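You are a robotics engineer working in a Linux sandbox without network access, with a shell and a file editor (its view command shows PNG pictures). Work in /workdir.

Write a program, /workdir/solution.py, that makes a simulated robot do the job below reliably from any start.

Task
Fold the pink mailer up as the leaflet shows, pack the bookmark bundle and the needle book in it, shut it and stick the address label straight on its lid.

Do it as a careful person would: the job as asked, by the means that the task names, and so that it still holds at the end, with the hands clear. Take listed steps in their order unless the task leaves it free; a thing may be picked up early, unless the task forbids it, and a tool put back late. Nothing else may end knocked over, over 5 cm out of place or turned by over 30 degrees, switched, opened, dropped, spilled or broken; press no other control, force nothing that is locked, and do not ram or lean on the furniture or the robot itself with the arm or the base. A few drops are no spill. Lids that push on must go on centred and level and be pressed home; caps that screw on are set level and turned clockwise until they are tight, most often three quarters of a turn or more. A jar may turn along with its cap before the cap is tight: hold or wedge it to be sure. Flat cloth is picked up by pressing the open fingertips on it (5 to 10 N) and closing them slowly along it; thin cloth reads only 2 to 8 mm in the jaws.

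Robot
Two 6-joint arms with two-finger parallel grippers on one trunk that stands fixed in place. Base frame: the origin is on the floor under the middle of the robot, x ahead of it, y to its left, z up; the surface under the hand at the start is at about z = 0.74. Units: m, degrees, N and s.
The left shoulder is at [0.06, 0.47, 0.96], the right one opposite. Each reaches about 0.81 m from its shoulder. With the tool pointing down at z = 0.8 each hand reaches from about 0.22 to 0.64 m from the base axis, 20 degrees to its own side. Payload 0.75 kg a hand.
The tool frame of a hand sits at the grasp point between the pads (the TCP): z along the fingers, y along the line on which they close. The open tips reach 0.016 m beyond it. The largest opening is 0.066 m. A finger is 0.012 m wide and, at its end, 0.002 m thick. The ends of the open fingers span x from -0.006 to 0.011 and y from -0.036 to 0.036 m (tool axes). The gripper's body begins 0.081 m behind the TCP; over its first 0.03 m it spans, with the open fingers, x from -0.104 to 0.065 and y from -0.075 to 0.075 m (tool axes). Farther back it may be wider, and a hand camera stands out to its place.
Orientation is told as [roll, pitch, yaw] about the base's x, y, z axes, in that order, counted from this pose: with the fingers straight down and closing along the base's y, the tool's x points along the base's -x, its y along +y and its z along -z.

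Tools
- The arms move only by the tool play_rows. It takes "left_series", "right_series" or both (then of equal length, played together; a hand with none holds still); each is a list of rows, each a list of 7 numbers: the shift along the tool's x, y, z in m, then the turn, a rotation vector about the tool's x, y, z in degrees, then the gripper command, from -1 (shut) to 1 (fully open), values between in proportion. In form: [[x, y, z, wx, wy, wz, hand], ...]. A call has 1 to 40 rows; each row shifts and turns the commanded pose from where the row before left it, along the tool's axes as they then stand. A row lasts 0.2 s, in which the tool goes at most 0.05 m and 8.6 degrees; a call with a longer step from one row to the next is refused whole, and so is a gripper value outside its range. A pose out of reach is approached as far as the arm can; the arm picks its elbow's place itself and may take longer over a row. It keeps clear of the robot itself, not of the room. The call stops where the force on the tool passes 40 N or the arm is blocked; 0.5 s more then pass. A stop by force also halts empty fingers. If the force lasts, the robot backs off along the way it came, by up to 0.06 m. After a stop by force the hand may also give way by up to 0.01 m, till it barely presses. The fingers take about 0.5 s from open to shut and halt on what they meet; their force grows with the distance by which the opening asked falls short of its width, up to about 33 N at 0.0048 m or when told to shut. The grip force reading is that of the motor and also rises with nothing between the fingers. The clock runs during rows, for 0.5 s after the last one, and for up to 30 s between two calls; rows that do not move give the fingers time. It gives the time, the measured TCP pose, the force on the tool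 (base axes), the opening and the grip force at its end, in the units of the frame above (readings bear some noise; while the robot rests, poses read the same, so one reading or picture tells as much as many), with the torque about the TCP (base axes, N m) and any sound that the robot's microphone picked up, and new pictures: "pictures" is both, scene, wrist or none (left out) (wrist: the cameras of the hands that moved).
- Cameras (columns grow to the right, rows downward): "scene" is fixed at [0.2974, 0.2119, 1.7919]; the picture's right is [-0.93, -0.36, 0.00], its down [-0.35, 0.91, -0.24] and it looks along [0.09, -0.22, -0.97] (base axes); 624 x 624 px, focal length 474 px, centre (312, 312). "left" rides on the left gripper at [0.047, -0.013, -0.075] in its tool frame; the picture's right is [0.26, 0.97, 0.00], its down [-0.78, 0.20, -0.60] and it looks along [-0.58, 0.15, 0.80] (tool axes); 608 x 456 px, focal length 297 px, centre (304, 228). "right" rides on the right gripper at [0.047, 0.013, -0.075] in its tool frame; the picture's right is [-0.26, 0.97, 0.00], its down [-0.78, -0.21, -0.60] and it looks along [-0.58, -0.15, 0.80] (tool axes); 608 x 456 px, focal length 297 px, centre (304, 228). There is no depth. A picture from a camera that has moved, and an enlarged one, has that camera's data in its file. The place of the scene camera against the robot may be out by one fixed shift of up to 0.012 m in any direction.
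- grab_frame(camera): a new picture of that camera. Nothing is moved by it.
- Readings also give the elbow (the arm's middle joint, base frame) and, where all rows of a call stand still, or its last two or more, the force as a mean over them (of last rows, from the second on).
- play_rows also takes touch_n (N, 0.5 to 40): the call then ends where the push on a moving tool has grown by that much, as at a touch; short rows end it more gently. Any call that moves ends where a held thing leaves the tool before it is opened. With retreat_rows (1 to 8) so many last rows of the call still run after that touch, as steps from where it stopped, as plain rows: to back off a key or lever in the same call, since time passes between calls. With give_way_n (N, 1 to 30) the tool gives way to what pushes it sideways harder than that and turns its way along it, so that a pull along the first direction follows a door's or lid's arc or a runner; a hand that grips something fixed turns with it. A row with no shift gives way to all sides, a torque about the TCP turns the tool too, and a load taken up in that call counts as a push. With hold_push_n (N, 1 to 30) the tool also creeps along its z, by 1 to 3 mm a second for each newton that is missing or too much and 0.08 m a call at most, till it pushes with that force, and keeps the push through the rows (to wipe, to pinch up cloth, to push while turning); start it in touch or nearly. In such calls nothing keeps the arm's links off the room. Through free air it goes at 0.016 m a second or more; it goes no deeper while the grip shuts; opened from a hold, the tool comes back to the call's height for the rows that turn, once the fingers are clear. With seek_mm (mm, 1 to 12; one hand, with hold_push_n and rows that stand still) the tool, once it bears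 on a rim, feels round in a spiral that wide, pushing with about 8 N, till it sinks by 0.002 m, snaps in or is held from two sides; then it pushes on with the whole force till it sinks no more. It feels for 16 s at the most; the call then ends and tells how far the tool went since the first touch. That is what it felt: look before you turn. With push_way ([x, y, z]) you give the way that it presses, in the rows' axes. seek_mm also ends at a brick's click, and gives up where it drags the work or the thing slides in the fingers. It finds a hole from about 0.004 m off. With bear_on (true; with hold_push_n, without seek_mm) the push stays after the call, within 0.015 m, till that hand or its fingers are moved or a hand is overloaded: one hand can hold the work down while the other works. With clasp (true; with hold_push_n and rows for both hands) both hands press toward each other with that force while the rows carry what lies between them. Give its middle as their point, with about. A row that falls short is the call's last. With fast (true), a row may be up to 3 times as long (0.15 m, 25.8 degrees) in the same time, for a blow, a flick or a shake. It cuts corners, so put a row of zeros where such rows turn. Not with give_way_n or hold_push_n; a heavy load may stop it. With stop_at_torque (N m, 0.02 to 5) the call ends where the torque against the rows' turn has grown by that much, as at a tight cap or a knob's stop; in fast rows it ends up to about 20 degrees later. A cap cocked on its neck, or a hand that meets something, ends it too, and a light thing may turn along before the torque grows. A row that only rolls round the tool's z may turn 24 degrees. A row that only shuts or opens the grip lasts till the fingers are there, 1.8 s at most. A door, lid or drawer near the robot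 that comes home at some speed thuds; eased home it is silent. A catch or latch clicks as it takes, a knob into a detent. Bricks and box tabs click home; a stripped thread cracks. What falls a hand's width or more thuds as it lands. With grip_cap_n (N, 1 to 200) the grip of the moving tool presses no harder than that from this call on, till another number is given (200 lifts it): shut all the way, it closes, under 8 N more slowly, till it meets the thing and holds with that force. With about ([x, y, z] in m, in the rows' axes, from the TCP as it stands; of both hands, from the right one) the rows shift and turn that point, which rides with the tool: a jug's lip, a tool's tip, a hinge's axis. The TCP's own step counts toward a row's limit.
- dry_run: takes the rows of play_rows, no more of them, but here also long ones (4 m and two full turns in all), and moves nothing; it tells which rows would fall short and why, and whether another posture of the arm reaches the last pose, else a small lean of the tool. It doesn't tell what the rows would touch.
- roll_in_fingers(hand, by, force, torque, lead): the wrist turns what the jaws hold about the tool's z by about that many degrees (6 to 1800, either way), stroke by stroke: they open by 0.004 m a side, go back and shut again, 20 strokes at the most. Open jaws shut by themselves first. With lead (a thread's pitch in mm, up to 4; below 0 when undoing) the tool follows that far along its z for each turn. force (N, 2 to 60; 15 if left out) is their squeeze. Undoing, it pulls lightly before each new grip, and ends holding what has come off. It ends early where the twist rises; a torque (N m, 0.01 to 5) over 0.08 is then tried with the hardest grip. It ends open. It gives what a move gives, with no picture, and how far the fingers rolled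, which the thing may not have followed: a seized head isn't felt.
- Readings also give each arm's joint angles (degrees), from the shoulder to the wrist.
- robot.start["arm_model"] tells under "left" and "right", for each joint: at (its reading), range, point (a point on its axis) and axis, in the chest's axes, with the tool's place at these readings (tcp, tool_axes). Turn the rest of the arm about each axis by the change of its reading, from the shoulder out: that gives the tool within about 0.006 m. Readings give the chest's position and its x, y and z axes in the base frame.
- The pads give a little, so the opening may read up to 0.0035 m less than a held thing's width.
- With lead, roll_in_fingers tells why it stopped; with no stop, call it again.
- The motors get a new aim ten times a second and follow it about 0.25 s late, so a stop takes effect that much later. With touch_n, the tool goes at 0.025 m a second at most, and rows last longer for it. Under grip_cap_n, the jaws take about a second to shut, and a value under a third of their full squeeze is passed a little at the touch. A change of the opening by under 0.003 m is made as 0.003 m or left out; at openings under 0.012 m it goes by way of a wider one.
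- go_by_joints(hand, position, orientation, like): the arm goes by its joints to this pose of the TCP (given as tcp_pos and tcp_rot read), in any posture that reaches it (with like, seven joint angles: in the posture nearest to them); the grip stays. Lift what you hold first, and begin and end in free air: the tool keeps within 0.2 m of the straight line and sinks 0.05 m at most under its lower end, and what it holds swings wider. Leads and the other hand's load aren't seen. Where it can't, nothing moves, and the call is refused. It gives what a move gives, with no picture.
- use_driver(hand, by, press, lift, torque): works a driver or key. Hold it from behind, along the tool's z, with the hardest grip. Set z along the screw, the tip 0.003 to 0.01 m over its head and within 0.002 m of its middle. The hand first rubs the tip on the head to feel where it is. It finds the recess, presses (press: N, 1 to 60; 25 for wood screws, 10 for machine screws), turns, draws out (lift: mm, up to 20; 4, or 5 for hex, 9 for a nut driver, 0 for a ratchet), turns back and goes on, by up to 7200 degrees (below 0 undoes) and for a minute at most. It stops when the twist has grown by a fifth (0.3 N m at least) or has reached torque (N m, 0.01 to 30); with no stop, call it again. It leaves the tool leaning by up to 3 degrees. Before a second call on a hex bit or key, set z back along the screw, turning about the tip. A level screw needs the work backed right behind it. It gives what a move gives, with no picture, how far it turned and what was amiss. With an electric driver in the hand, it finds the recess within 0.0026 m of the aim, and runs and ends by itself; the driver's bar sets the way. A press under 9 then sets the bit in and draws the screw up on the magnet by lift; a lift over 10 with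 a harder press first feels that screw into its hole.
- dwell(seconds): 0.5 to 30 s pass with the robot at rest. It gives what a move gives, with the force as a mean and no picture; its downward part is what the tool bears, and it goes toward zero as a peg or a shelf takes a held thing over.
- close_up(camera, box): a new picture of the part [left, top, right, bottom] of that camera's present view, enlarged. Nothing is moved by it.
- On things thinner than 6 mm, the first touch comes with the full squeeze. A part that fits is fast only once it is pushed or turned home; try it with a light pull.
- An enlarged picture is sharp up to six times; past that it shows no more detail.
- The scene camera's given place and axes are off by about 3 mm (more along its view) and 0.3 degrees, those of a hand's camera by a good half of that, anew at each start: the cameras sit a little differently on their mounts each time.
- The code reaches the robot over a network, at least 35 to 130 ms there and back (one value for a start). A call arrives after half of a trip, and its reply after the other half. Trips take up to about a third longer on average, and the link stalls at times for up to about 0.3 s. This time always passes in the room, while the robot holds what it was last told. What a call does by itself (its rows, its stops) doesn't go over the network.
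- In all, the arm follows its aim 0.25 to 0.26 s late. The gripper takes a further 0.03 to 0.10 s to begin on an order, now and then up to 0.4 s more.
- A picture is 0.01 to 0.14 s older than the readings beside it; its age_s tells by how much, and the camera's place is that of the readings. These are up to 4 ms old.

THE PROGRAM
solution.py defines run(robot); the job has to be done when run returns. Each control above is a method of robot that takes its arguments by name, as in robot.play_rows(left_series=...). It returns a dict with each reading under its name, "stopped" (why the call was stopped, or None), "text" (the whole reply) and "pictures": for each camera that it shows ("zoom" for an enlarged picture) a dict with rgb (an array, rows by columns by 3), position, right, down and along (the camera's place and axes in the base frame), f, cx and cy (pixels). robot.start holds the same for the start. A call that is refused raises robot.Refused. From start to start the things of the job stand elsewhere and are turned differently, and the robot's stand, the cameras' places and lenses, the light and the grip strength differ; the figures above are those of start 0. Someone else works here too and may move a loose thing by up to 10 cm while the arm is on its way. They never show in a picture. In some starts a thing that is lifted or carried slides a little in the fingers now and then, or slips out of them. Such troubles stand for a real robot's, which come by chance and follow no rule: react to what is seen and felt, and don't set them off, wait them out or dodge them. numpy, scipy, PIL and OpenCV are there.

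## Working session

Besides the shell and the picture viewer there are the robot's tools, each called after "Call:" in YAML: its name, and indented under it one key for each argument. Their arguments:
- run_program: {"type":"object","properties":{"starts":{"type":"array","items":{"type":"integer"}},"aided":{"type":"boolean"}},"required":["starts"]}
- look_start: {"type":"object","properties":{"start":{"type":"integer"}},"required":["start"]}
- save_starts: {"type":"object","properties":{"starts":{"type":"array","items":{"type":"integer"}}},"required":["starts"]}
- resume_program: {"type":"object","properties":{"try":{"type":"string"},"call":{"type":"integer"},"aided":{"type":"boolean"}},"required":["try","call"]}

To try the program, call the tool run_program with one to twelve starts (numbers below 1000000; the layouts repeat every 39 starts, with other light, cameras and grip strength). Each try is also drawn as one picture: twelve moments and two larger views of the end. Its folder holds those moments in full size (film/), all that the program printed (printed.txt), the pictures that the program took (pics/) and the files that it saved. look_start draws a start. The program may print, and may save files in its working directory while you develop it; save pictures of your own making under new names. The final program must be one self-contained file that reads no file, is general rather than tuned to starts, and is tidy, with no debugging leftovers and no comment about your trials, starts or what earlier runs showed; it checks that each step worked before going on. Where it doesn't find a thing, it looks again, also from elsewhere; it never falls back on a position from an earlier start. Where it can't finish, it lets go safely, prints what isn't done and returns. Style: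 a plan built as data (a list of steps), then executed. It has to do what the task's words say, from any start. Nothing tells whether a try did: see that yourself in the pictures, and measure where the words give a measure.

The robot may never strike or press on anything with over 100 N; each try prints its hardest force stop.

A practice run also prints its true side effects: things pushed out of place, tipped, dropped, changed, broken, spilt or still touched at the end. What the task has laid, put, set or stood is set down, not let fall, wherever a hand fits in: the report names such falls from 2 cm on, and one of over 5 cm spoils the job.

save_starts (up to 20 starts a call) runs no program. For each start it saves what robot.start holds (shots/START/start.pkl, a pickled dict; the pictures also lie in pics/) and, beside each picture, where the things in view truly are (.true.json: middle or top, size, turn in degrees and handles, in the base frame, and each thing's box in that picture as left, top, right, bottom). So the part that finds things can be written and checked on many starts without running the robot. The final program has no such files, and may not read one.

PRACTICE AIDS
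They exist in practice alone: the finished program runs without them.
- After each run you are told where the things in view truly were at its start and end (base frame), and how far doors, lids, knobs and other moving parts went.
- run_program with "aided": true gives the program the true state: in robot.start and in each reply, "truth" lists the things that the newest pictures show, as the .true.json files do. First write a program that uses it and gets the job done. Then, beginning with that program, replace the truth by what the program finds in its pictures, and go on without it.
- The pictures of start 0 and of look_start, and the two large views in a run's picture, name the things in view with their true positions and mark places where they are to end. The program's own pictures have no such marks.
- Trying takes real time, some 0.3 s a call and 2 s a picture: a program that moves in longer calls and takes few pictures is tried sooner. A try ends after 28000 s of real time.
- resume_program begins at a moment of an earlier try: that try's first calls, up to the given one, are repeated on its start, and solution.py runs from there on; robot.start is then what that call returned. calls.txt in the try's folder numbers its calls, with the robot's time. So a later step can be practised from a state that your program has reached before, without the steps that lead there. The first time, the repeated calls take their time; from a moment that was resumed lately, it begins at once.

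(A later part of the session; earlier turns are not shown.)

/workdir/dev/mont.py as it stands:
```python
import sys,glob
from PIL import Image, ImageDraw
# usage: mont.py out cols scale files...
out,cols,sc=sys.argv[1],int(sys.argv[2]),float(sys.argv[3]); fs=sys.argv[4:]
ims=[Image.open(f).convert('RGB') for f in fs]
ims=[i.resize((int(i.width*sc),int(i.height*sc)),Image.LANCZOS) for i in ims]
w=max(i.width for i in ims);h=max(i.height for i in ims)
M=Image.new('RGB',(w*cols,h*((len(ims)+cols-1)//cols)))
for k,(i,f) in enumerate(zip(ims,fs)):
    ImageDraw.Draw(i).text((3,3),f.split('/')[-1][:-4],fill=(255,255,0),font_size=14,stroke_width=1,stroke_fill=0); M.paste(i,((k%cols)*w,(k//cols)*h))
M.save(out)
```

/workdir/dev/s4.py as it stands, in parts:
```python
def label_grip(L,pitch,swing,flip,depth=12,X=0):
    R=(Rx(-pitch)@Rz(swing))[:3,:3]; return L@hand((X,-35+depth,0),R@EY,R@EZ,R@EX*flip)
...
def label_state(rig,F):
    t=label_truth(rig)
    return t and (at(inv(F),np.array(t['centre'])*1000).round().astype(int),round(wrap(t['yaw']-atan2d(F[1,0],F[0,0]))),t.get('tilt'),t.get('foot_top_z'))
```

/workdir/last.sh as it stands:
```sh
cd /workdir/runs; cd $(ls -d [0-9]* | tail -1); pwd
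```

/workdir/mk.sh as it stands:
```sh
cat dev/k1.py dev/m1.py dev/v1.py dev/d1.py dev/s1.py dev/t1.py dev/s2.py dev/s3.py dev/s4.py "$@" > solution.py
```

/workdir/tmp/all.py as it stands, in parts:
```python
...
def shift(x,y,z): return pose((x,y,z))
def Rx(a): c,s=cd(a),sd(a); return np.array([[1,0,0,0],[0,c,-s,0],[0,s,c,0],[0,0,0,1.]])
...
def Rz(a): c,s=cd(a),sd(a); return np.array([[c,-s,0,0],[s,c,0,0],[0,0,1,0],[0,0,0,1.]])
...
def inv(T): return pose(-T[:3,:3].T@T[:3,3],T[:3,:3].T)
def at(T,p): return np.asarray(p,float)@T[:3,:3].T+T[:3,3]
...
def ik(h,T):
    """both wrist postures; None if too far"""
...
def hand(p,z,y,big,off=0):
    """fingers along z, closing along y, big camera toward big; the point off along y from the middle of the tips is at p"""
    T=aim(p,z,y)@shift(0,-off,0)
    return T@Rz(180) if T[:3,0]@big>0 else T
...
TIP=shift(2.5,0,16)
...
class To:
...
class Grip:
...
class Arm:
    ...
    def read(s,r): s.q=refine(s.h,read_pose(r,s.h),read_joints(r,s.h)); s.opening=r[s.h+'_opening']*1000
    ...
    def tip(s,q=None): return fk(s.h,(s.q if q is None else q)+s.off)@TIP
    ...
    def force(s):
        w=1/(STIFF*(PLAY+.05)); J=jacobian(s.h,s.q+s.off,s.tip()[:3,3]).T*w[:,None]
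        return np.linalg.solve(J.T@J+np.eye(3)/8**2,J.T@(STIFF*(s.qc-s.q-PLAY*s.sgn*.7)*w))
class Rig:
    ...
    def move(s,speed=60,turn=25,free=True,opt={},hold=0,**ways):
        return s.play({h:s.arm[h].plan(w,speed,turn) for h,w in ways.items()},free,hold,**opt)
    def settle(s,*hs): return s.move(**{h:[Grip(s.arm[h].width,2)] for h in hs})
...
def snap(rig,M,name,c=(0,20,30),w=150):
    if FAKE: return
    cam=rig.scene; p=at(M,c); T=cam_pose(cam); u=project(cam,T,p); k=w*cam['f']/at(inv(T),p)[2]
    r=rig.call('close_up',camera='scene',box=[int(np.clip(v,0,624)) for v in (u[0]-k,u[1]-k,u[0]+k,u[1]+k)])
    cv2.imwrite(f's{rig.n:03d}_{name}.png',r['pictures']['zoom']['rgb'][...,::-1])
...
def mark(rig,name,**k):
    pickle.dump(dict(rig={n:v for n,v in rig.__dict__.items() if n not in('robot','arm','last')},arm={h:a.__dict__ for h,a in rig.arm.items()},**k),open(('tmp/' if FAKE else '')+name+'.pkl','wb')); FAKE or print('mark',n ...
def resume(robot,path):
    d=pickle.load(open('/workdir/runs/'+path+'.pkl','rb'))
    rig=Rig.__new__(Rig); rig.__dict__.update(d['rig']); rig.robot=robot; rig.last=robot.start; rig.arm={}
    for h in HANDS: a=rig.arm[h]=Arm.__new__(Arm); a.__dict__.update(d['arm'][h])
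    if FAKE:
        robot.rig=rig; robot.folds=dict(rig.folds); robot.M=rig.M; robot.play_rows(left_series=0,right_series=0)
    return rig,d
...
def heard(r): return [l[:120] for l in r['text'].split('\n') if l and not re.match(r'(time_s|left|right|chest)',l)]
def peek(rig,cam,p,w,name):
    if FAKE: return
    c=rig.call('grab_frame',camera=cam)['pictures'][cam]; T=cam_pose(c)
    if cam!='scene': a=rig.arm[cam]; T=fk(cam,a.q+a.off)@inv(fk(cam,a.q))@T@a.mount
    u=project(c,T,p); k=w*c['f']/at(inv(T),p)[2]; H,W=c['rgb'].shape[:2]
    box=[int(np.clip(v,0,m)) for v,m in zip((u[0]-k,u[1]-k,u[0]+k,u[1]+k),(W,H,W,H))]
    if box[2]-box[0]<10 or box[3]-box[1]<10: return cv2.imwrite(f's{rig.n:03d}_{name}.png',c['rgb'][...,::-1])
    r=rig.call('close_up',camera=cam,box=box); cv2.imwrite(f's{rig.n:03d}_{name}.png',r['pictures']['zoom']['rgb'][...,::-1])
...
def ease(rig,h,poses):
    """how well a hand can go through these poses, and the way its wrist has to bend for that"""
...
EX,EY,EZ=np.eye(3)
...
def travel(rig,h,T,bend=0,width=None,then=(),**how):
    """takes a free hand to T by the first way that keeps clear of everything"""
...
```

Call:
resume_program:
  try: "062_start24"
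  call: 521
  aided: true

```text
start 24: the program ran to its end; ended at 851 s after 26 calls; force stops 0; side effects: none; picture: runs/064_start24/film.png
truly, at the start (base frame, m): pink mailer middle [0.38, 0.101, 0.741], turned -79.0 degrees; bookmark bundle middle [0.538, 0.422, 0.753], turned -84.0 degrees; pink mailer inside top [0.384, 0.102, 0.743], turned -79.0 degrees; needle book middle [0.433, 0.414, 0.753], turned -90.0 degrees; address label middle [0.429, -0.276, 0.815], turned -107.0 degrees; pink mailer right front ear middle [0.322, -0.022, 0.741], turned to -0.0 degrees (shut 90.0, open 0.0); pink mailer right outer wall middle [0.402, -0.017, 0.741], turned to -0.0 degrees (shut 90.0, open 0.0); pink mailer front wall middle [0.301, 0.086, 0.741], turned to 0.0 degrees (shut 90.0, open 0.0); pink mailer right wall top middle [0.409, -0.05, 0.741], turned to -0.0 degrees (shut 90.0, open 0.0); pink mailer right inner wall middle [0.414, -0.081, 0.741], turned to -0.0 degrees (shut 90.0, open 0.0); white order tray middle [0.483, 0.418, 0.746], turned -86.0 degrees; pink mailer left lid wing middle [0.519, 0.23, 0.741], turned to 0.0 degrees (shut 90.0, open 0.0); pink mailer left back ear middle [0.437, 0.224, 0.741], turned to 0.0 degrees (shut 90.0, open 0.0); pink mailer left inner wall middle [0.345, 0.283, 0.741], turned to -0.0 degrees (shut 90.0, open 0.0); pink mailer right back ear middle [0.479, 0.008, 0.741], turned to 0.0 degrees (shut 90.0, open 0.0); pink mailer left wall top middle [0.351, 0.252, 0.741], turned to -0.0 degrees (shut 90.0, open 0.0)
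truly, at the end (base frame, m): address label middle [0.422, -0.283, 0.845], turned -102.0 degrees; label feeder middle [0.459, -0.291, 0.79], turned -102.0 degrees; pink mailer right wall top middle [0.364, -0.07, 0.8], turned to 91.4 degrees (shut 90.0, open 0.0); pink mailer right outer wall middle [0.364, -0.073, 0.771], turned to 89.5 degrees (shut 90.0, open 0.0); pink mailer right inner wall middle [0.364, -0.066, 0.772], turned to 87.9 degrees (shut 90.0, open 0.0); pink mailer right front ear middle [0.335, -0.07, 0.77], turned to 89.4 degrees (shut 90.0, open 0.0); white order tray middle [0.482, 0.418, 0.746], turned -86.0 degrees; pink mailer lid middle [0.365, 0.018, 0.798], turned to 91.5 degrees (shut 90.0, open 0.0); pink mailer back wall middle [0.416, 0.017, 0.771], turned to 91.2 degrees (shut 90.0, open 0.0); pink mailer tuck flap middle [0.316, 0.018, 0.77], turned to 88.1 degrees (shut 90.0, open 0.0); pink mailer front wall middle [0.313, 0.018, 0.771], turned to 89.3 degrees (shut 90.0, open 0.0); pink mailer left wall top middle [0.366, 0.105, 0.8], turned to 92.7 degrees (shut 90.0, open 0.0); pink mailer left outer wall middle [0.366, 0.109, 0.771], turned to 89.5 degrees (shut 90.0, open 0.0); yellow t-shirt middle [0.6, -0.529, 0.78], its own corners (two of the hem, then the upper outer ends) [[0.587, -0.56, 0.751], [0.597, -0.502, 0.747], [0.571, -0.444, 0.746], [0.654, -0.58, 0.746]], the middle of its top edge [0.604, -0.487, 0.791], 17% lying open; pink mailer left inner wall middle [0.366, 0.101, 0.772], turned to 86.6 degrees (shut 90.0, open 0.0); cream sewing basket middle [0.702, -0.522, 0.767], turned -90.0 degrees
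truly, parts that move: pink mailer right front ear turns from 90 (shut) to 0 (open) degrees: -0 at the start, -0 to 89.4 on the way, 89.4 at the end; pink mailer right outer wall turns from 90 (shut) to 0 (open) degrees: -0 at the start, -0 to 89.5 on the way, 89.5 at the end; pink mailer front wall turns from 90 (shut) to 0 (open) degrees: 0 at the start, 0 to 89.3 on the way, 89.3 at the end; pink mailer right wall top turns from 90 (shut) to 0 (open) degrees: -0 at the start, -0 to 91.4 on the way, 91.4 at the end; pink mailer right inner wall turns from 90 (shut) to 0 (open) degrees: -0 at the start, -0 to 87.9 on the way, 87.9 at the end; pink mailer left lid wing turns from 90 (shut) to 0 (open) degrees: 0 at the start, 0 to 0 on the way, 0 at the end; pink mailer left back ear turns from 90 (shut) to 0 (open) degrees: 0 at the start, 0 to 0 on the way, 0 at the end; pink mailer left inner wall turns from 90 (shut) to 0 (open) degrees: -0 at the start, -0 to 86.6 on the way, 86.6 at the end
open (array([0, 0, 0]), 0, 0, [0.815, 0.816]) 33.6 [-0.6  0.2 -0.3] []
shut (array([-1,  0,  6]), 0, 0, [0.815, 0.827]) 0.3 [-1.5  1.6  7.6] []
z10 (array([-1,  0,  7]), 0, 0, [0.815, 0.829]) 0.3 [-1.8  0.1 -1.1] []
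z20 (array([ 1, -1,  8]), 1, 0, [0.815, 0.831]) 0.3 [ 0.2 -3.4 -9.8] []
z32 (array([ 4,  3, 16]), 3, 5, [0.821, 0.84]) 0.3 [  4.   -1.9 -12.4] []
z55 (array([ 9, -3, 30]), 5, 14, [0.83, 0.86]) 1.4 [  9.9   0.8 -15.4] []
mark peeled 547
```

```bash
cd /workdir; d=$(sh last.sh); python3 dev/mont.py tmp/a.png 4 0.6 $d/s5*.png
```

```text
(no output)
```

View /workdir/tmp/a.png

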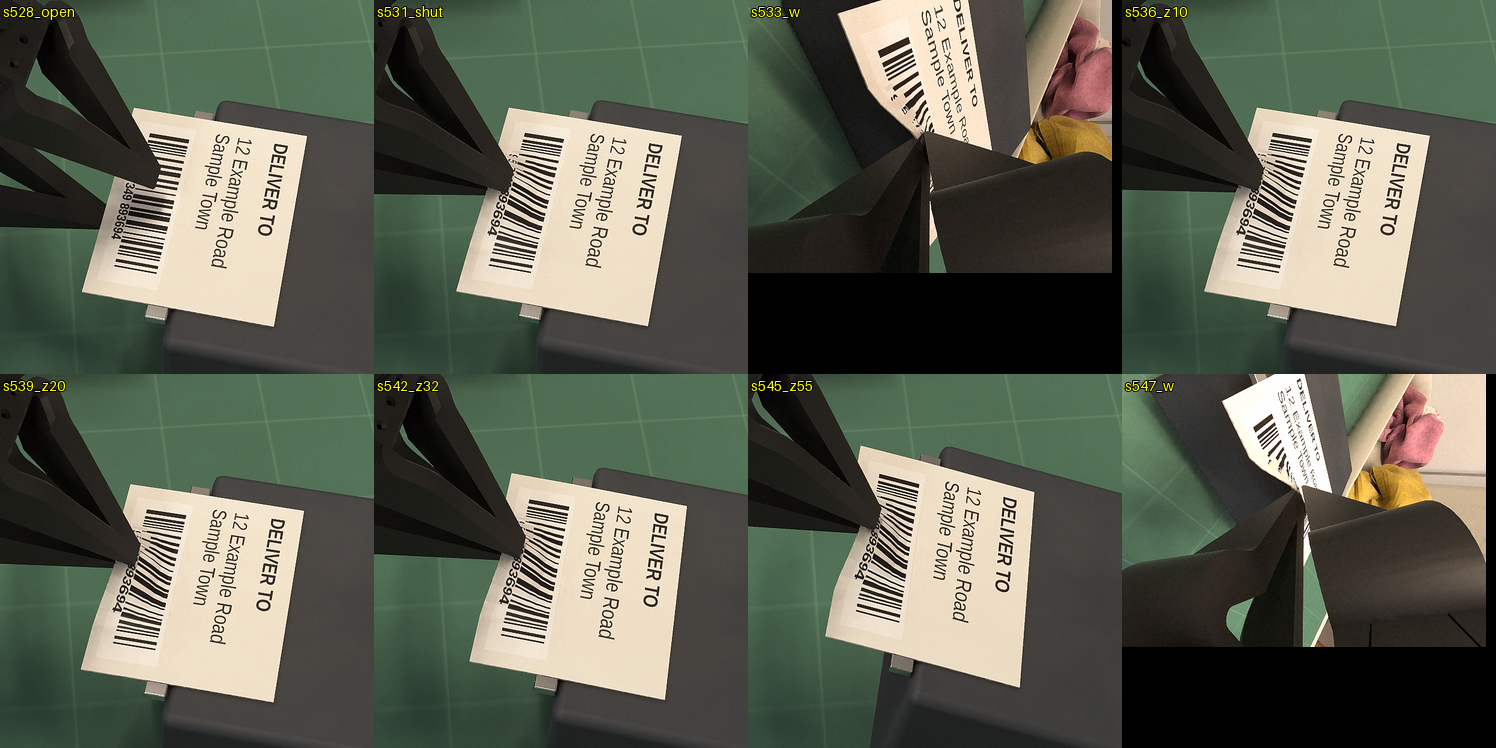

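```bash
cd /workdir; cat > dev/e32.py <<'E'
def run(robot):
    rig,_=resume(robot,'062_start24/shut'); rig.held={}; h='right'; a=rig.arm[h]; rig.things.pop('feeder')
    L=shift(429,-276,815.3)@Rz(-107); pitch=35; T=label_grip(L,pitch,0,1); by=lambda y,z:L@shift(0,y,z)@inv(L)@T
    _,bend=ease(rig,h,[by(-35,0),T]); travel(rig,h,by(-35,60),bend,34,[by(-30,0)]); rig.settle(h); rig.move(right=[T],speed=30); rig.settle(h)
    def S(n,pic=True):
        s=label_state(rig,L); print(n,s,round(a.opening,1),at(inv(L),a.tip()[:3,3]).round(),(L[:3,:3].T@a.force()).round(),heard(rig.last)); pic and snap(rig,L,n,(0,-10,10),70); return s
    rig.held={h:1}; rig.move(right=[Grip(0,5)],free=False); S('shut',0); mark(rig,'pinch')
    for y,z in((-8,6),(-14,6),(-20,6)):
        rig.move(right=[by(y,z)],speed=10,free=False,hold=5); s=S('y%d'%y,y==-20)
    for y,z in((0,6),(8,14),(16,18),(26,20),(38,22),(52,24),(70,26),(90,30)):
        rig.move(right=[by(y,z)],speed=10,free=False,hold=5); s=S('y%d'%y,y>20)
        if s[2]>6: break
    peek(rig,h,a.tip()[:3,3],70,'w'); mark(rig,'peeled')
E
sh mk.sh dev/e32.py
```

```text
(no output)
```

Call:
resume_program:
  try: "062_start24"
  call: 521
  aided: true

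```text
start 24: the program ran to its end; ended at 874 s after 34 calls; force stops 0; side effects: order label is still touched; picture: runs/065_start24/film.png
truly, at the start (base frame, m): pink mailer middle [0.38, 0.101, 0.741], turned -79.0 degrees; bookmark bundle middle [0.538, 0.422, 0.753], turned -84.0 degrees; pink mailer inside top [0.384, 0.102, 0.743], turned -79.0 degrees; needle book middle [0.433, 0.414, 0.753], turned -90.0 degrees; address label middle [0.429, -0.276, 0.815], turned -107.0 degrees; pink mailer right front ear middle [0.322, -0.022, 0.741], turned to -0.0 degrees (shut 90.0, open 0.0); pink mailer right outer wall middle [0.402, -0.017, 0.741], turned to -0.0 degrees (shut 90.0, open 0.0); pink mailer front wall middle [0.301, 0.086, 0.741], turned to 0.0 degrees (shut 90.0, open 0.0); pink mailer right wall top middle [0.409, -0.05, 0.741], turned to -0.0 degrees (shut 90.0, open 0.0); pink mailer right inner wall middle [0.414, -0.081, 0.741], turned to -0.0 degrees (shut 90.0, open 0.0); white order tray middle [0.483, 0.418, 0.746], turned -86.0 degrees; pink mailer left lid wing middle [0.519, 0.23, 0.741], turned to 0.0 degrees (shut 90.0, open 0.0); pink mailer left back ear middle [0.437, 0.224, 0.741], turned to 0.0 degrees (shut 90.0, open 0.0); pink mailer left inner wall middle [0.345, 0.283, 0.741], turned to -0.0 degrees (shut 90.0, open 0.0); pink mailer right back ear middle [0.479, 0.008, 0.741], turned to 0.0 degrees (shut 90.0, open 0.0); pink mailer left wall top middle [0.351, 0.252, 0.741], turned to -0.0 degrees (shut 90.0, open 0.0)
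truly, at the end (base frame, m): address label middle [0.475, -0.281, 0.833], turned -107.0 degrees; label feeder middle [0.517, -0.293, 0.784], turned -107.0 degrees; pink mailer right wall top middle [0.364, -0.07, 0.8], turned to 91.4 degrees (shut 90.0, open 0.0); pink mailer right outer wall middle [0.364, -0.073, 0.771], turned to 89.5 degrees (shut 90.0, open 0.0); pink mailer right inner wall middle [0.364, -0.066, 0.772], turned to 87.9 degrees (shut 90.0, open 0.0); pink mailer right lid wing middle [0.366, -0.057, 0.777], turned to 102.1 degrees (shut 90.0, open 0.0); pink mailer right front ear middle [0.335, -0.07, 0.77], turned to 89.4 degrees (shut 90.0, open 0.0); white order tray middle [0.482, 0.418, 0.746], turned -86.0 degrees; pink mailer back wall middle [0.416, 0.017, 0.771], turned to 91.2 degrees (shut 90.0, open 0.0); pink mailer lid middle [0.365, 0.018, 0.798], turned to 91.5 degrees (shut 90.0, open 0.0); yellow t-shirt middle [0.6, -0.529, 0.78], its own corners (two of the hem, then the upper outer ends) [[0.587, -0.56, 0.751], [0.597, -0.502, 0.747], [0.571, -0.444, 0.746], [0.654, -0.58, 0.746]], the middle of its top edge [0.604, -0.487, 0.791], 17% lying open; pink mailer tuck flap middle [0.316, 0.018, 0.77], turned to 88.1 degrees (shut 90.0, open 0.0); pink mailer front wall middle [0.313, 0.018, 0.771], turned to 89.3 degrees (shut 90.0, open 0.0); pink mailer left wall top middle [0.366, 0.105, 0.8], turned to 92.7 degrees (shut 90.0, open 0.0); pink mailer left outer wall middle [0.366, 0.109, 0.771], turned to 89.5 degrees (shut 90.0, open 0.0); pink mailer left inner wall middle [0.366, 0.101, 0.772], turned to 86.6 degrees (shut 90.0, open 0.0)
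truly, parts that move: pink mailer right front ear turns from 90 (shut) to 0 (open) degrees: -0 at the start, -0 to 89.4 on the way, 89.4 at the end; pink mailer right outer wall turns from 90 (shut) to 0 (open) degrees: -0 at the start, -0 to 89.5 on the way, 89.5 at the end; pink mailer front wall turns from 90 (shut) to 0 (open) degrees: 0 at the start, 0 to 89.3 on the way, 89.3 at the end; pink mailer right wall top turns from 90 (shut) to 0 (open) degrees: -0 at the start, -0 to 91.4 on the way, 91.4 at the end; pink mailer right inner wall turns from 90 (shut) to 0 (open) degrees: -0 at the start, -0 to 87.9 on the way, 87.9 at the end; pink mailer left lid wing turns from 90 (shut) to 0 (open) degrees: 0 at the start, 0 to 0 on the way, 0 at the end; pink mailer left back ear turns from 90 (shut) to 0 (open) degrees: 0 at the start, 0 to 0 on the way, 0 at the end; pink mailer left inner wall turns from 90 (shut) to 0 (open) degrees: -0 at the start, -0 to 86.6 on the way, 86.6 at the end
shut (array([0, 0, 7]), 0, 0, [0.815, 0.828]) 0.3 [ -1. -20.   8.] [-4.  3. -4.] []
mark pinch 528
y-8 (array([ 1, -2,  7]), 1, 0, [0.815, 0.829]) 0.3 [  0. -22.   8.] [ 11. -22.   5.] []
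y-14 (array([ 1, -5,  7]), 3, 0, [0.815, 0.829]) 0.3 [  3. -25.   8.] [  9. -24.   8.] []
y-20 (array([  3, -10,   7]), 4, 0, [0.815, 0.828]) 0.3 [  5. -30.   8.] [  6. -24.   9.] []
y0 (array([  3, -10,   7]), 4, 0, [0.815, 0.829]) 0.3 [  2. -28.   8.] [-16.  23. -12.] []
y8 (array([ 0, -8,  7]), 3, 0, [0.815, 0.83]) 0.3 [ -1. -26.   8.] [-14.  27.  -7.] []
y16 (array([-3, -4, 10]), 1, 1, [0.817, 0.833]) 0.3 [ -6. -23.  10.] [-16.  34.  -6.] []
y26 (array([-6,  2, 13]), 0, 3, [0.819, 0.836]) 0.3 [ -9. -15.  14.] [-13.  34. -10.] []
y38 (array([-8, 14, 15]), 0, 5, [0.821, 0.839]) 0.3 [-11.  -3.  17.] [-14.  38. -12.] []
y52 (array([-9, 26, 16]), 0, 5, [0.821, 0.84]) 0.3 [-12.   9.  18.] [-11.  37. -12.] []
y70 (array([-9, 45, 18]), 0, 7, [0.823, 0.843]) 0.3 [-12.  28.  20.] [-13.  38. -11.] []
mark peeled 555
```

```bash
cd /workdir; d=$(sh last.sh); python3 dev/mont.py tmp/a.png 4 0.6 $d/s5*.png
```

```text
(no output)
```

View /workdir/tmp/a.png

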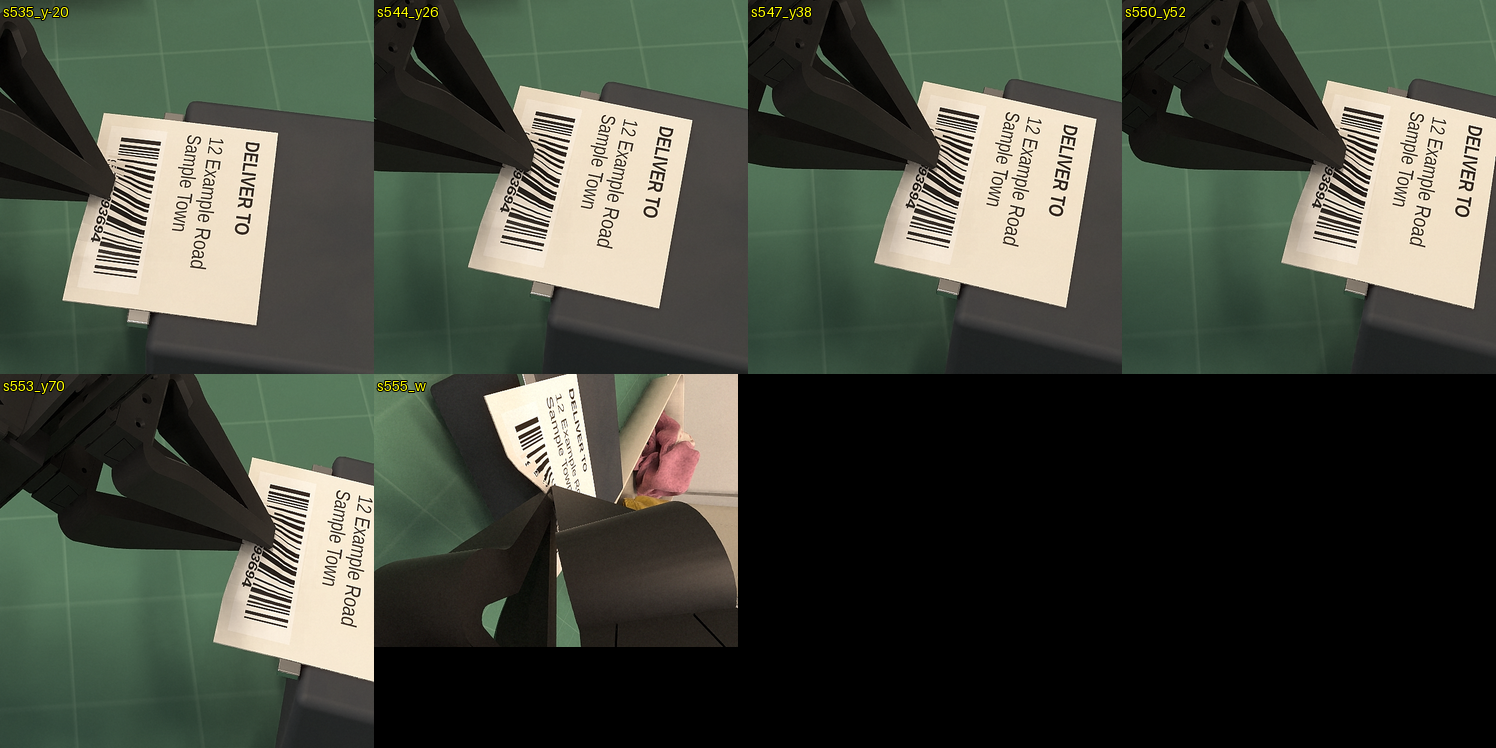

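```bash
cd /workdir; cat > dev/e33.py <<'E'
def run(robot):
    rig,_=resume(robot,'065_start24/pinch'); h='right'; a=rig.arm[h]
    L=shift(429,-276,815.3)@Rz(-107)
    def S(n,pic=True):
        s=label_state(rig,L); print(n,s,round(a.opening,1),at(inv(L),a.tip()[:3,3]).round(),(L[:3,:3].T@a.force()).round(),heard(rig.last)); pic and snap(rig,L,n,(0,-10,10),70); return s
    P=lambda t,d,y=-11.5:L@shift(0,y,0)@Rx(-t)@hand((0,-d,0),EY,EZ,EX)
    for t,d,F in((35,12,3),(50,12,4),(65,12,4),(80,12,4),(90,12,4),(90,18,4),(90,28,4),(90,45,4)):
        rig.move(right=[To(P(t,d),-F*P(t,d)[:3,2])],speed=10,free=False,hold=5); s=S('t%d_%d'%(t,d),t>40)
        if s[2]>6 and s[3][0]>.8165 and d<40: break
    peek(rig,h,a.tip()[:3,3],70,'w'); mark(rig,'peeled')
E
sh mk.sh dev/e33.py
```

```text
(no output)
```

Call:
resume_program:
  try: "065_start24"
  call: 528
  aided: true

```text
start 24: the program crashed; ended at 849 s after 5 calls; force stops 0; side effects: order label is still touched; picture: runs/066_start24/film.png
truly, at the start (base frame, m): pink mailer middle [0.38, 0.101, 0.741], turned -79.0 degrees; bookmark bundle middle [0.538, 0.422, 0.753], turned -84.0 degrees; pink mailer inside top [0.384, 0.102, 0.743], turned -79.0 degrees; needle book middle [0.433, 0.414, 0.753], turned -90.0 degrees; address label middle [0.429, -0.276, 0.815], turned -107.0 degrees; pink mailer right front ear middle [0.322, -0.022, 0.741], turned to -0.0 degrees (shut 90.0, open 0.0); pink mailer right outer wall middle [0.402, -0.017, 0.741], turned to -0.0 degrees (shut 90.0, open 0.0); pink mailer front wall middle [0.301, 0.086, 0.741], turned to 0.0 degrees (shut 90.0, open 0.0); pink mailer right wall top middle [0.409, -0.05, 0.741], turned to -0.0 degrees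 (shut 90.0, open 0.0); pink mailer right inner wall middle [0.414, -0.081, 0.741], turned to -0.0 degrees (shut 90.0, open 0.0); white order tray middle [0.483, 0.418, 0.746], turned -86.0 degrees; pink mailer left lid wing middle [0.519, 0.23, 0.741], turned to 0.0 degrees (shut 90.0, open 0.0); pink mailer left back ear middle [0.437, 0.224, 0.741], turned to 0.0 degrees (shut 90.0, open 0.0); pink mailer left inner wall middle [0.345, 0.283, 0.741], turned to -0.0 degrees (shut 90.0, open 0.0); pink mailer right back ear middle [0.479, 0.008, 0.741], turned to 0.0 degrees (shut 90.0, open 0.0); pink mailer left wall top middle [0.351, 0.252, 0.741], turned to -0.0 degrees (shut 90.0, open 0.0)
truly, at the end (base frame, m): address label middle [0.429, -0.276, 0.824], turned -107.0 degrees; label feeder middle [0.475, -0.29, 0.777], turned -107.0 degrees; pink mailer right wall top middle [0.364, -0.07, 0.8], turned to 91.4 degrees (shut 90.0, open 0.0); pink mailer right outer wall middle [0.364, -0.073, 0.771], turned to 89.5 degrees (shut 90.0, open 0.0); pink mailer right inner wall middle [0.364, -0.066, 0.772], turned to 87.9 degrees (shut 90.0, open 0.0); pink mailer right front ear middle [0.335, -0.07, 0.77], turned to 89.4 degrees (shut 90.0, open 0.0); white order tray middle [0.482, 0.418, 0.746], turned -86.0 degrees; pink mailer lid middle [0.365, 0.018, 0.798], turned to 91.5 degrees (shut 90.0, open 0.0); pink mailer back wall middle [0.416, 0.017, 0.771], turned to 91.2 degrees (shut 90.0, open 0.0); pink mailer tuck flap middle [0.316, 0.018, 0.77], turned to 88.1 degrees (shut 90.0, open 0.0); pink mailer front wall middle [0.313, 0.018, 0.771], turned to 89.3 degrees (shut 90.0, open 0.0); pink mailer left wall top middle [0.366, 0.105, 0.8],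 turned to 92.7 degrees (shut 90.0, open 0.0); yellow t-shirt middle [0.6, -0.529, 0.78], its own corners (two of the hem, then the upper outer ends) [[0.587, -0.56, 0.751], [0.597, -0.502, 0.747], [0.571, -0.444, 0.746], [0.654, -0.58, 0.746]], the middle of its top edge [0.604, -0.487, 0.791], 17% lying open; pink mailer left outer wall middle [0.366, 0.109, 0.771], turned to 89.5 degrees (shut 90.0, open 0.0); pink mailer left inner wall middle [0.366, 0.101, 0.772], turned to 86.6 degrees (shut 90.0, open 0.0); cream sewing basket middle [0.702, -0.522, 0.767], turned -90.0 degrees
truly, parts that move: pink mailer right front ear turns from 90 (shut) to 0 (open) degrees: -0 at the start, -0 to 89.4 on the way, 89.4 at the end; pink mailer right outer wall turns from 90 (shut) to 0 (open) degrees: -0 at the start, -0 to 89.5 on the way, 89.5 at the end; pink mailer front wall turns from 90 (shut) to 0 (open) degrees: 0 at the start, 0 to 89.3 on the way, 89.3 at the end; pink mailer right wall top turns from 90 (shut) to 0 (open) degrees: -0 at the start, -0 to 91.4 on the way, 91.4 at the end; pink mailer right inner wall turns from 90 (shut) to 0 (open) degrees: -0 at the start, -0 to 87.9 on the way, 87.9 at the end; pink mailer left lid wing turns from 90 (shut) to 0 (open) degrees: 0 at the start, 0 to 0 on the way, 0 at the end; pink mailer left back ear turns from 90 (shut) to 0 (open) degrees: 0 at the start, 0 to 0 on the way, 0 at the end; pink mailer left inner wall turns from 90 (shut) to 0 (open) degrees: -0 at the start, -0 to 86.6 on the way, 86.6 at the end
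t35_12 (array([0, 0, 7]), 0, 0, [0.815, 0.829]) 0.3 [ -1. -20.   8.] [-2. -0. -2.] []
t50_12 (array([0, 0, 9]), 0, 0, [0.815, 0.833]) 0.3 [ -1. -18.  11.] [-1. -1. -5.] []
Traceback (most recent call last):
  File "solution.py", line 653, in run
    rig.move(right=[To(P(t,d),-F*P(t,d)[:3,2])],speed=10,free=False,hold=5); s=S('t%d_%d'%(t,d),t>40)
    ~~~~~~~~^^^^^^^^^^^^^^^^^^^^^^^^^^^^^^^^^^^^^^^^^^^^^^^^^^^^^^^^^^^^^^^
  File "solution.py", line 183, in move
    return s.play({h:s.arm[h].plan(w,speed,turn) for h,w in ways.items()},free,hold,**opt)
                     ~~~~~~~~~~~~~^^^^^^^^^^^^^^
  File "solution.py", line 128, in plan
    if dt<.02/n: raise OutOfReach(f'the {s.h} wrist cannot follow to {w.T[:3,3].round()}')
                 ^^^^^^^^^^^^^^^^^^^^^^^^^^^^^^^^^^^^^^^^^^^^^^^^^^^^^^^^^^^^^^^^^^^^^^^^^
<run_path>.OutOfReach: the right wrist cannot follow to [ 413. -271.  826.]
```

```bash
cd /workdir; d=$(sh last.sh); python3 dev/mont.py tmp/a.png 4 0.6 $d/s5*.png
```

```text
(no output)
```

View /workdir/tmp/a.png

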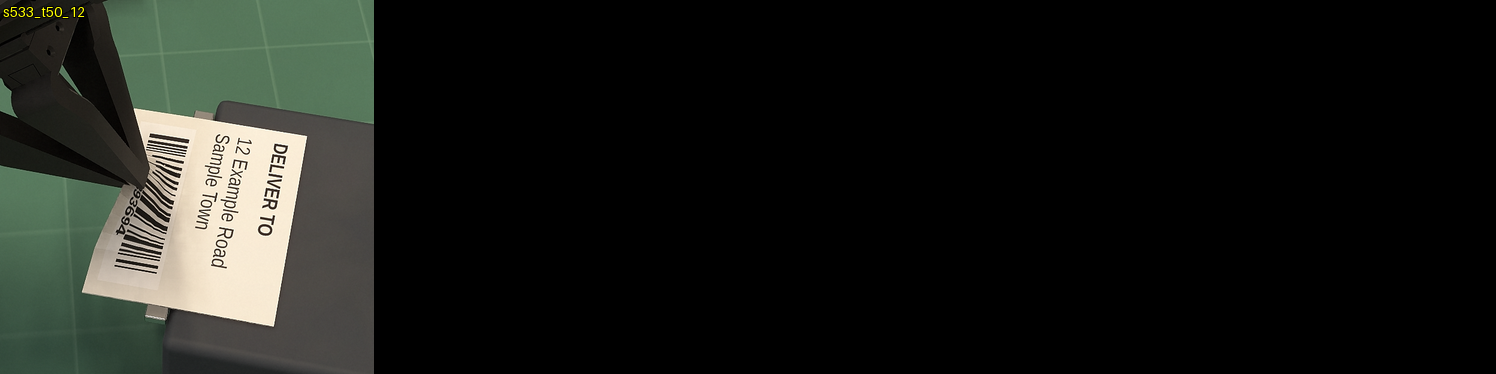

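```bash
cd /workdir; cat > tmp/l2.py <<'E'
exec(open('tmp/lib.py').read())
L=shift(429,-276,815.3)@Rz(-107)
for flip in(1,-1):
  print(flip,*[str([q.round().astype(int).tolist() for q in ik('right',L@shift(0,-11.5,0)@Rx(-t)@hand((0,-12,0),EY,EZ,flip*EX)@inv(TIP))][0]) for t in(10,35,50,65,90,110)])
E
python3 tmp/l2.py
```

```text
1 [61, 41, 129, -100, 78, -101] [54, 23, 130, -88, 51, -124] [48, 17, 127, -68, 39, -149] [40, 15, 120, -37, 36, 175] [29, 21, 105, 0, 54, 136] [22, 32, 89, 13, 75, 124]
-1 [61, 41, 128, -99, 78, 78] [55, 23, 129, -87, 51, 56] [48, 17, 126, -67, 39, 30] [41, 16, 119, -36, 37, -5] [29, 22, 104, 0, 55, -44] [22, 32, 89, 13, 75, -56]
```

```bash
cd /workdir; cat > dev/e33.py <<'E'
def run(robot):
    rig,_=resume(robot,'062_start24/shut'); rig.held={}; h='right'; a=rig.arm[h]; rig.things.pop('feeder')
    L=shift(429,-276,815.3)@Rz(-107)
    def S(n,pic=True):
        s=label_state(rig,L); print(n,s,round(a.opening,1),at(inv(L),a.tip()[:3,3]).round(),(L[:3,:3].T@a.force()).round(),heard(rig.last)); pic and snap(rig,L,n,(0,-10,10),70); return s
    P=lambda t,d,y=-11.5:L@shift(0,y,0)@Rx(-t)@hand((0,-d,0),EY,EZ,-EX)
    T=P(35,11); by=lambda y,z:L@shift(0,y,z)@inv(L)@T
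    travel(rig,h,by(-35,60),1,34,[by(-30,-4)]); rig.settle(h); rig.move(right=[by(0,-3)],speed=30); rig.held={h:1}; rig.move(right=[To(T,None,0),Grip(0,5)],free=False); S('shut',0); mark(rig,'pinch')
    for t,d,F in((50,11,3),(65,11,4),(80,11,4),(92,11,4),(92,16,4),(92,26,4),(92,45,4),(92,70,2)):
        rig.move(right=[To(P(t,d),-F*P(t,d)[:3,2])],speed=10,free=False,hold=5); s=S('t%d_%d'%(t,d),t>60)
        if s[2]>6 and .8165<s[3][0] and d<40: break
    peek(rig,h,a.tip()[:3,3],70,'w'); mark(rig,'peeled')
E
sh mk.sh dev/e33.py; python3 dev/fake.py 24 2>&1 | tail -3
```

```text
   shut 6 r r.tip+/feeder:-5
rows 123
```

Call:
resume_program:
  try: "062_start24"
  call: 521
  aided: true

```text
start 24: the program ran to its end; ended at 864 s after 32 calls; force stops 0; side effects: none; picture: runs/067_start24/film.png
truly, at the start (base frame, m): pink mailer middle [0.38, 0.101, 0.741], turned -79.0 degrees; bookmark bundle middle [0.538, 0.422, 0.753], turned -84.0 degrees; pink mailer inside top [0.384, 0.102, 0.743], turned -79.0 degrees; needle book middle [0.433, 0.414, 0.753], turned -90.0 degrees; address label middle [0.429, -0.276, 0.815], turned -107.0 degrees; pink mailer right front ear middle [0.322, -0.022, 0.741], turned to -0.0 degrees (shut 90.0, open 0.0); pink mailer right outer wall middle [0.402, -0.017, 0.741], turned to -0.0 degrees (shut 90.0, open 0.0); pink mailer front wall middle [0.301, 0.086, 0.741], turned to 0.0 degrees (shut 90.0, open 0.0); pink mailer right wall top middle [0.409, -0.05, 0.741], turned to -0.0 degrees (shut 90.0, open 0.0); pink mailer right inner wall middle [0.414, -0.081, 0.741], turned to -0.0 degrees (shut 90.0, open 0.0); white order tray middle [0.483, 0.418, 0.746], turned -86.0 degrees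; pink mailer left lid wing middle [0.519, 0.23, 0.741], turned to 0.0 degrees (shut 90.0, open 0.0); pink mailer left back ear middle [0.437, 0.224, 0.741], turned to 0.0 degrees (shut 90.0, open 0.0); pink mailer left inner wall middle [0.345, 0.283, 0.741], turned to -0.0 degrees (shut 90.0, open 0.0); pink mailer right back ear middle [0.479, 0.008, 0.741], turned to 0.0 degrees (shut 90.0, open 0.0); pink mailer left wall top middle [0.351, 0.252, 0.741], turned to -0.0 degrees (shut 90.0, open 0.0)
truly, at the end (base frame, m): address label middle [0.429, -0.276, 0.815], turned -107.0 degrees; label feeder middle [0.475, -0.29, 0.777], turned -107.0 degrees; pink mailer right wall top middle [0.364, -0.07, 0.8], turned to 91.4 degrees (shut 90.0, open 0.0); pink mailer right outer wall middle [0.364, -0.073, 0.771], turned to 89.5 degrees (shut 90.0, open 0.0); pink mailer right inner wall middle [0.364, -0.066, 0.772], turned to 87.9 degrees (shut 90.0, open 0.0); pink mailer right front ear middle [0.335, -0.07, 0.77], turned to 89.4 degrees (shut 90.0, open 0.0); white order tray middle [0.482, 0.418, 0.746], turned -86.0 degrees; pink mailer lid middle [0.365, 0.018, 0.798], turned to 91.5 degrees (shut 90.0, open 0.0); pink mailer back wall middle [0.416, 0.017, 0.771], turned to 91.2 degrees (shut 90.0, open 0.0); pink mailer left wall top middle [0.366, 0.105, 0.8], turned to 92.7 degrees (shut 90.0, open 0.0); yellow t-shirt middle [0.6, -0.529, 0.78], its own corners (two of the hem, then the upper outer ends) [[0.587, -0.56, 0.751], [0.597, -0.502, 0.747], [0.571, -0.444, 0.746], [0.654, -0.58, 0.746]], the middle of its top edge [0.604, -0.487, 0.791], 17% lying open; pink mailer tuck flap middle [0.316, 0.018, 0.77], turned to 88.1 degrees (shut 90.0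, open 0.0); pink mailer left outer wall middle [0.366, 0.109, 0.771], turned to 89.5 degrees (shut 90.0, open 0.0); pink mailer front wall middle [0.313, 0.018, 0.771], turned to 89.3 degrees (shut 90.0, open 0.0); pink mailer left inner wall middle [0.366, 0.101, 0.772], turned to 86.6 degrees (shut 90.0, open 0.0); cream sewing basket middle [0.702, -0.522, 0.767], turned -90.0 degrees
truly, parts that move: pink mailer right front ear turns from 90 (shut) to 0 (open) degrees: -0 at the start, -0 to 89.4 on the way, 89.4 at the end; pink mailer right outer wall turns from 90 (shut) to 0 (open) degrees: -0 at the start, -0 to 89.5 on the way, 89.5 at the end; pink mailer front wall turns from 90 (shut) to 0 (open) degrees: 0 at the start, 0 to 89.3 on the way, 89.3 at the end; pink mailer right wall top turns from 90 (shut) to 0 (open) degrees: -0 at the start, -0 to 91.4 on the way, 91.4 at the end; pink mailer right inner wall turns from 90 (shut) to 0 (open) degrees: -0 at the start, -0 to 87.9 on the way, 87.9 at the end; pink mailer left lid wing turns from 90 (shut) to 0 (open) degrees: 0 at the start, 0 to 0 on the way, 0 at the end; pink mailer left back ear turns from 90 (shut) to 0 (open) degrees: 0 at the start, 0 to 0 on the way, 0 at the end; pink mailer left inner wall turns from 90 (shut) to 0 (open) degrees: -0 at the start, -0 to 86.6 on the way, 86.6 at the end
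shut (array([0, 0, 7]), 0, 0, [0.815, 0.829]) 0.3 [ -0. -20.   8.] [-2.  3. -2.] []
mark pinch 526
t50_11 (array([0, 0, 9]), 0, 0, [0.815, 0.833]) 0.3 [ -1. -18.  11.] [ 2. -4. -3.] []
t65_11 (array([ 0,  0, 11]), 0, 0, [0.815, 0.837]) 0.3 [ -1. -16.  14.] [ 0. -2. -3.] []
t80_11 (array([ 0,  0, 12]), 0, 0, [0.815, 0.839]) 0.3 [ -2. -12.  14.] [ 1. -2.  0.] []
t92_11 (array([ 0,  0, 12]), 0, 0, [0.815, 0.839]) 0.3 [-2. -9. 15.] [ 1. -1.  1.] []
t92_16 (array([ 0,  0, 12]), 0, 0, [0.815, 0.839]) 0.3 [-1. -9. 17.] [ 1. -2.  3.] []
t92_26 (array([ 0,  0, 12]), 0, 0, [0.815, 0.839]) 0.3 [  1. -10.  21.] [ 2. -3.  7.] []
STOP 544 stopped in row 5 (right hand): the held thing left the tool; the commanded pose 
t92_45 (array([0, 0, 0]), 0, 0, [0.815, 0.816]) 0.0 [ -1. -10.  44.] [-1.  1.  1.] []
t92_70 (array([0, 0, 0]), 0, 0, [0.815, 0.816]) 0.0 [-0. -9. 69.] [ 0. -0.  2.] []
mark peeled 553
```

```bash
cd /workdir; d=$(sh last.sh); python3 dev/mont.py tmp/a.png 4 0.6 $d/s5*.png
```

```text
(no output)
```

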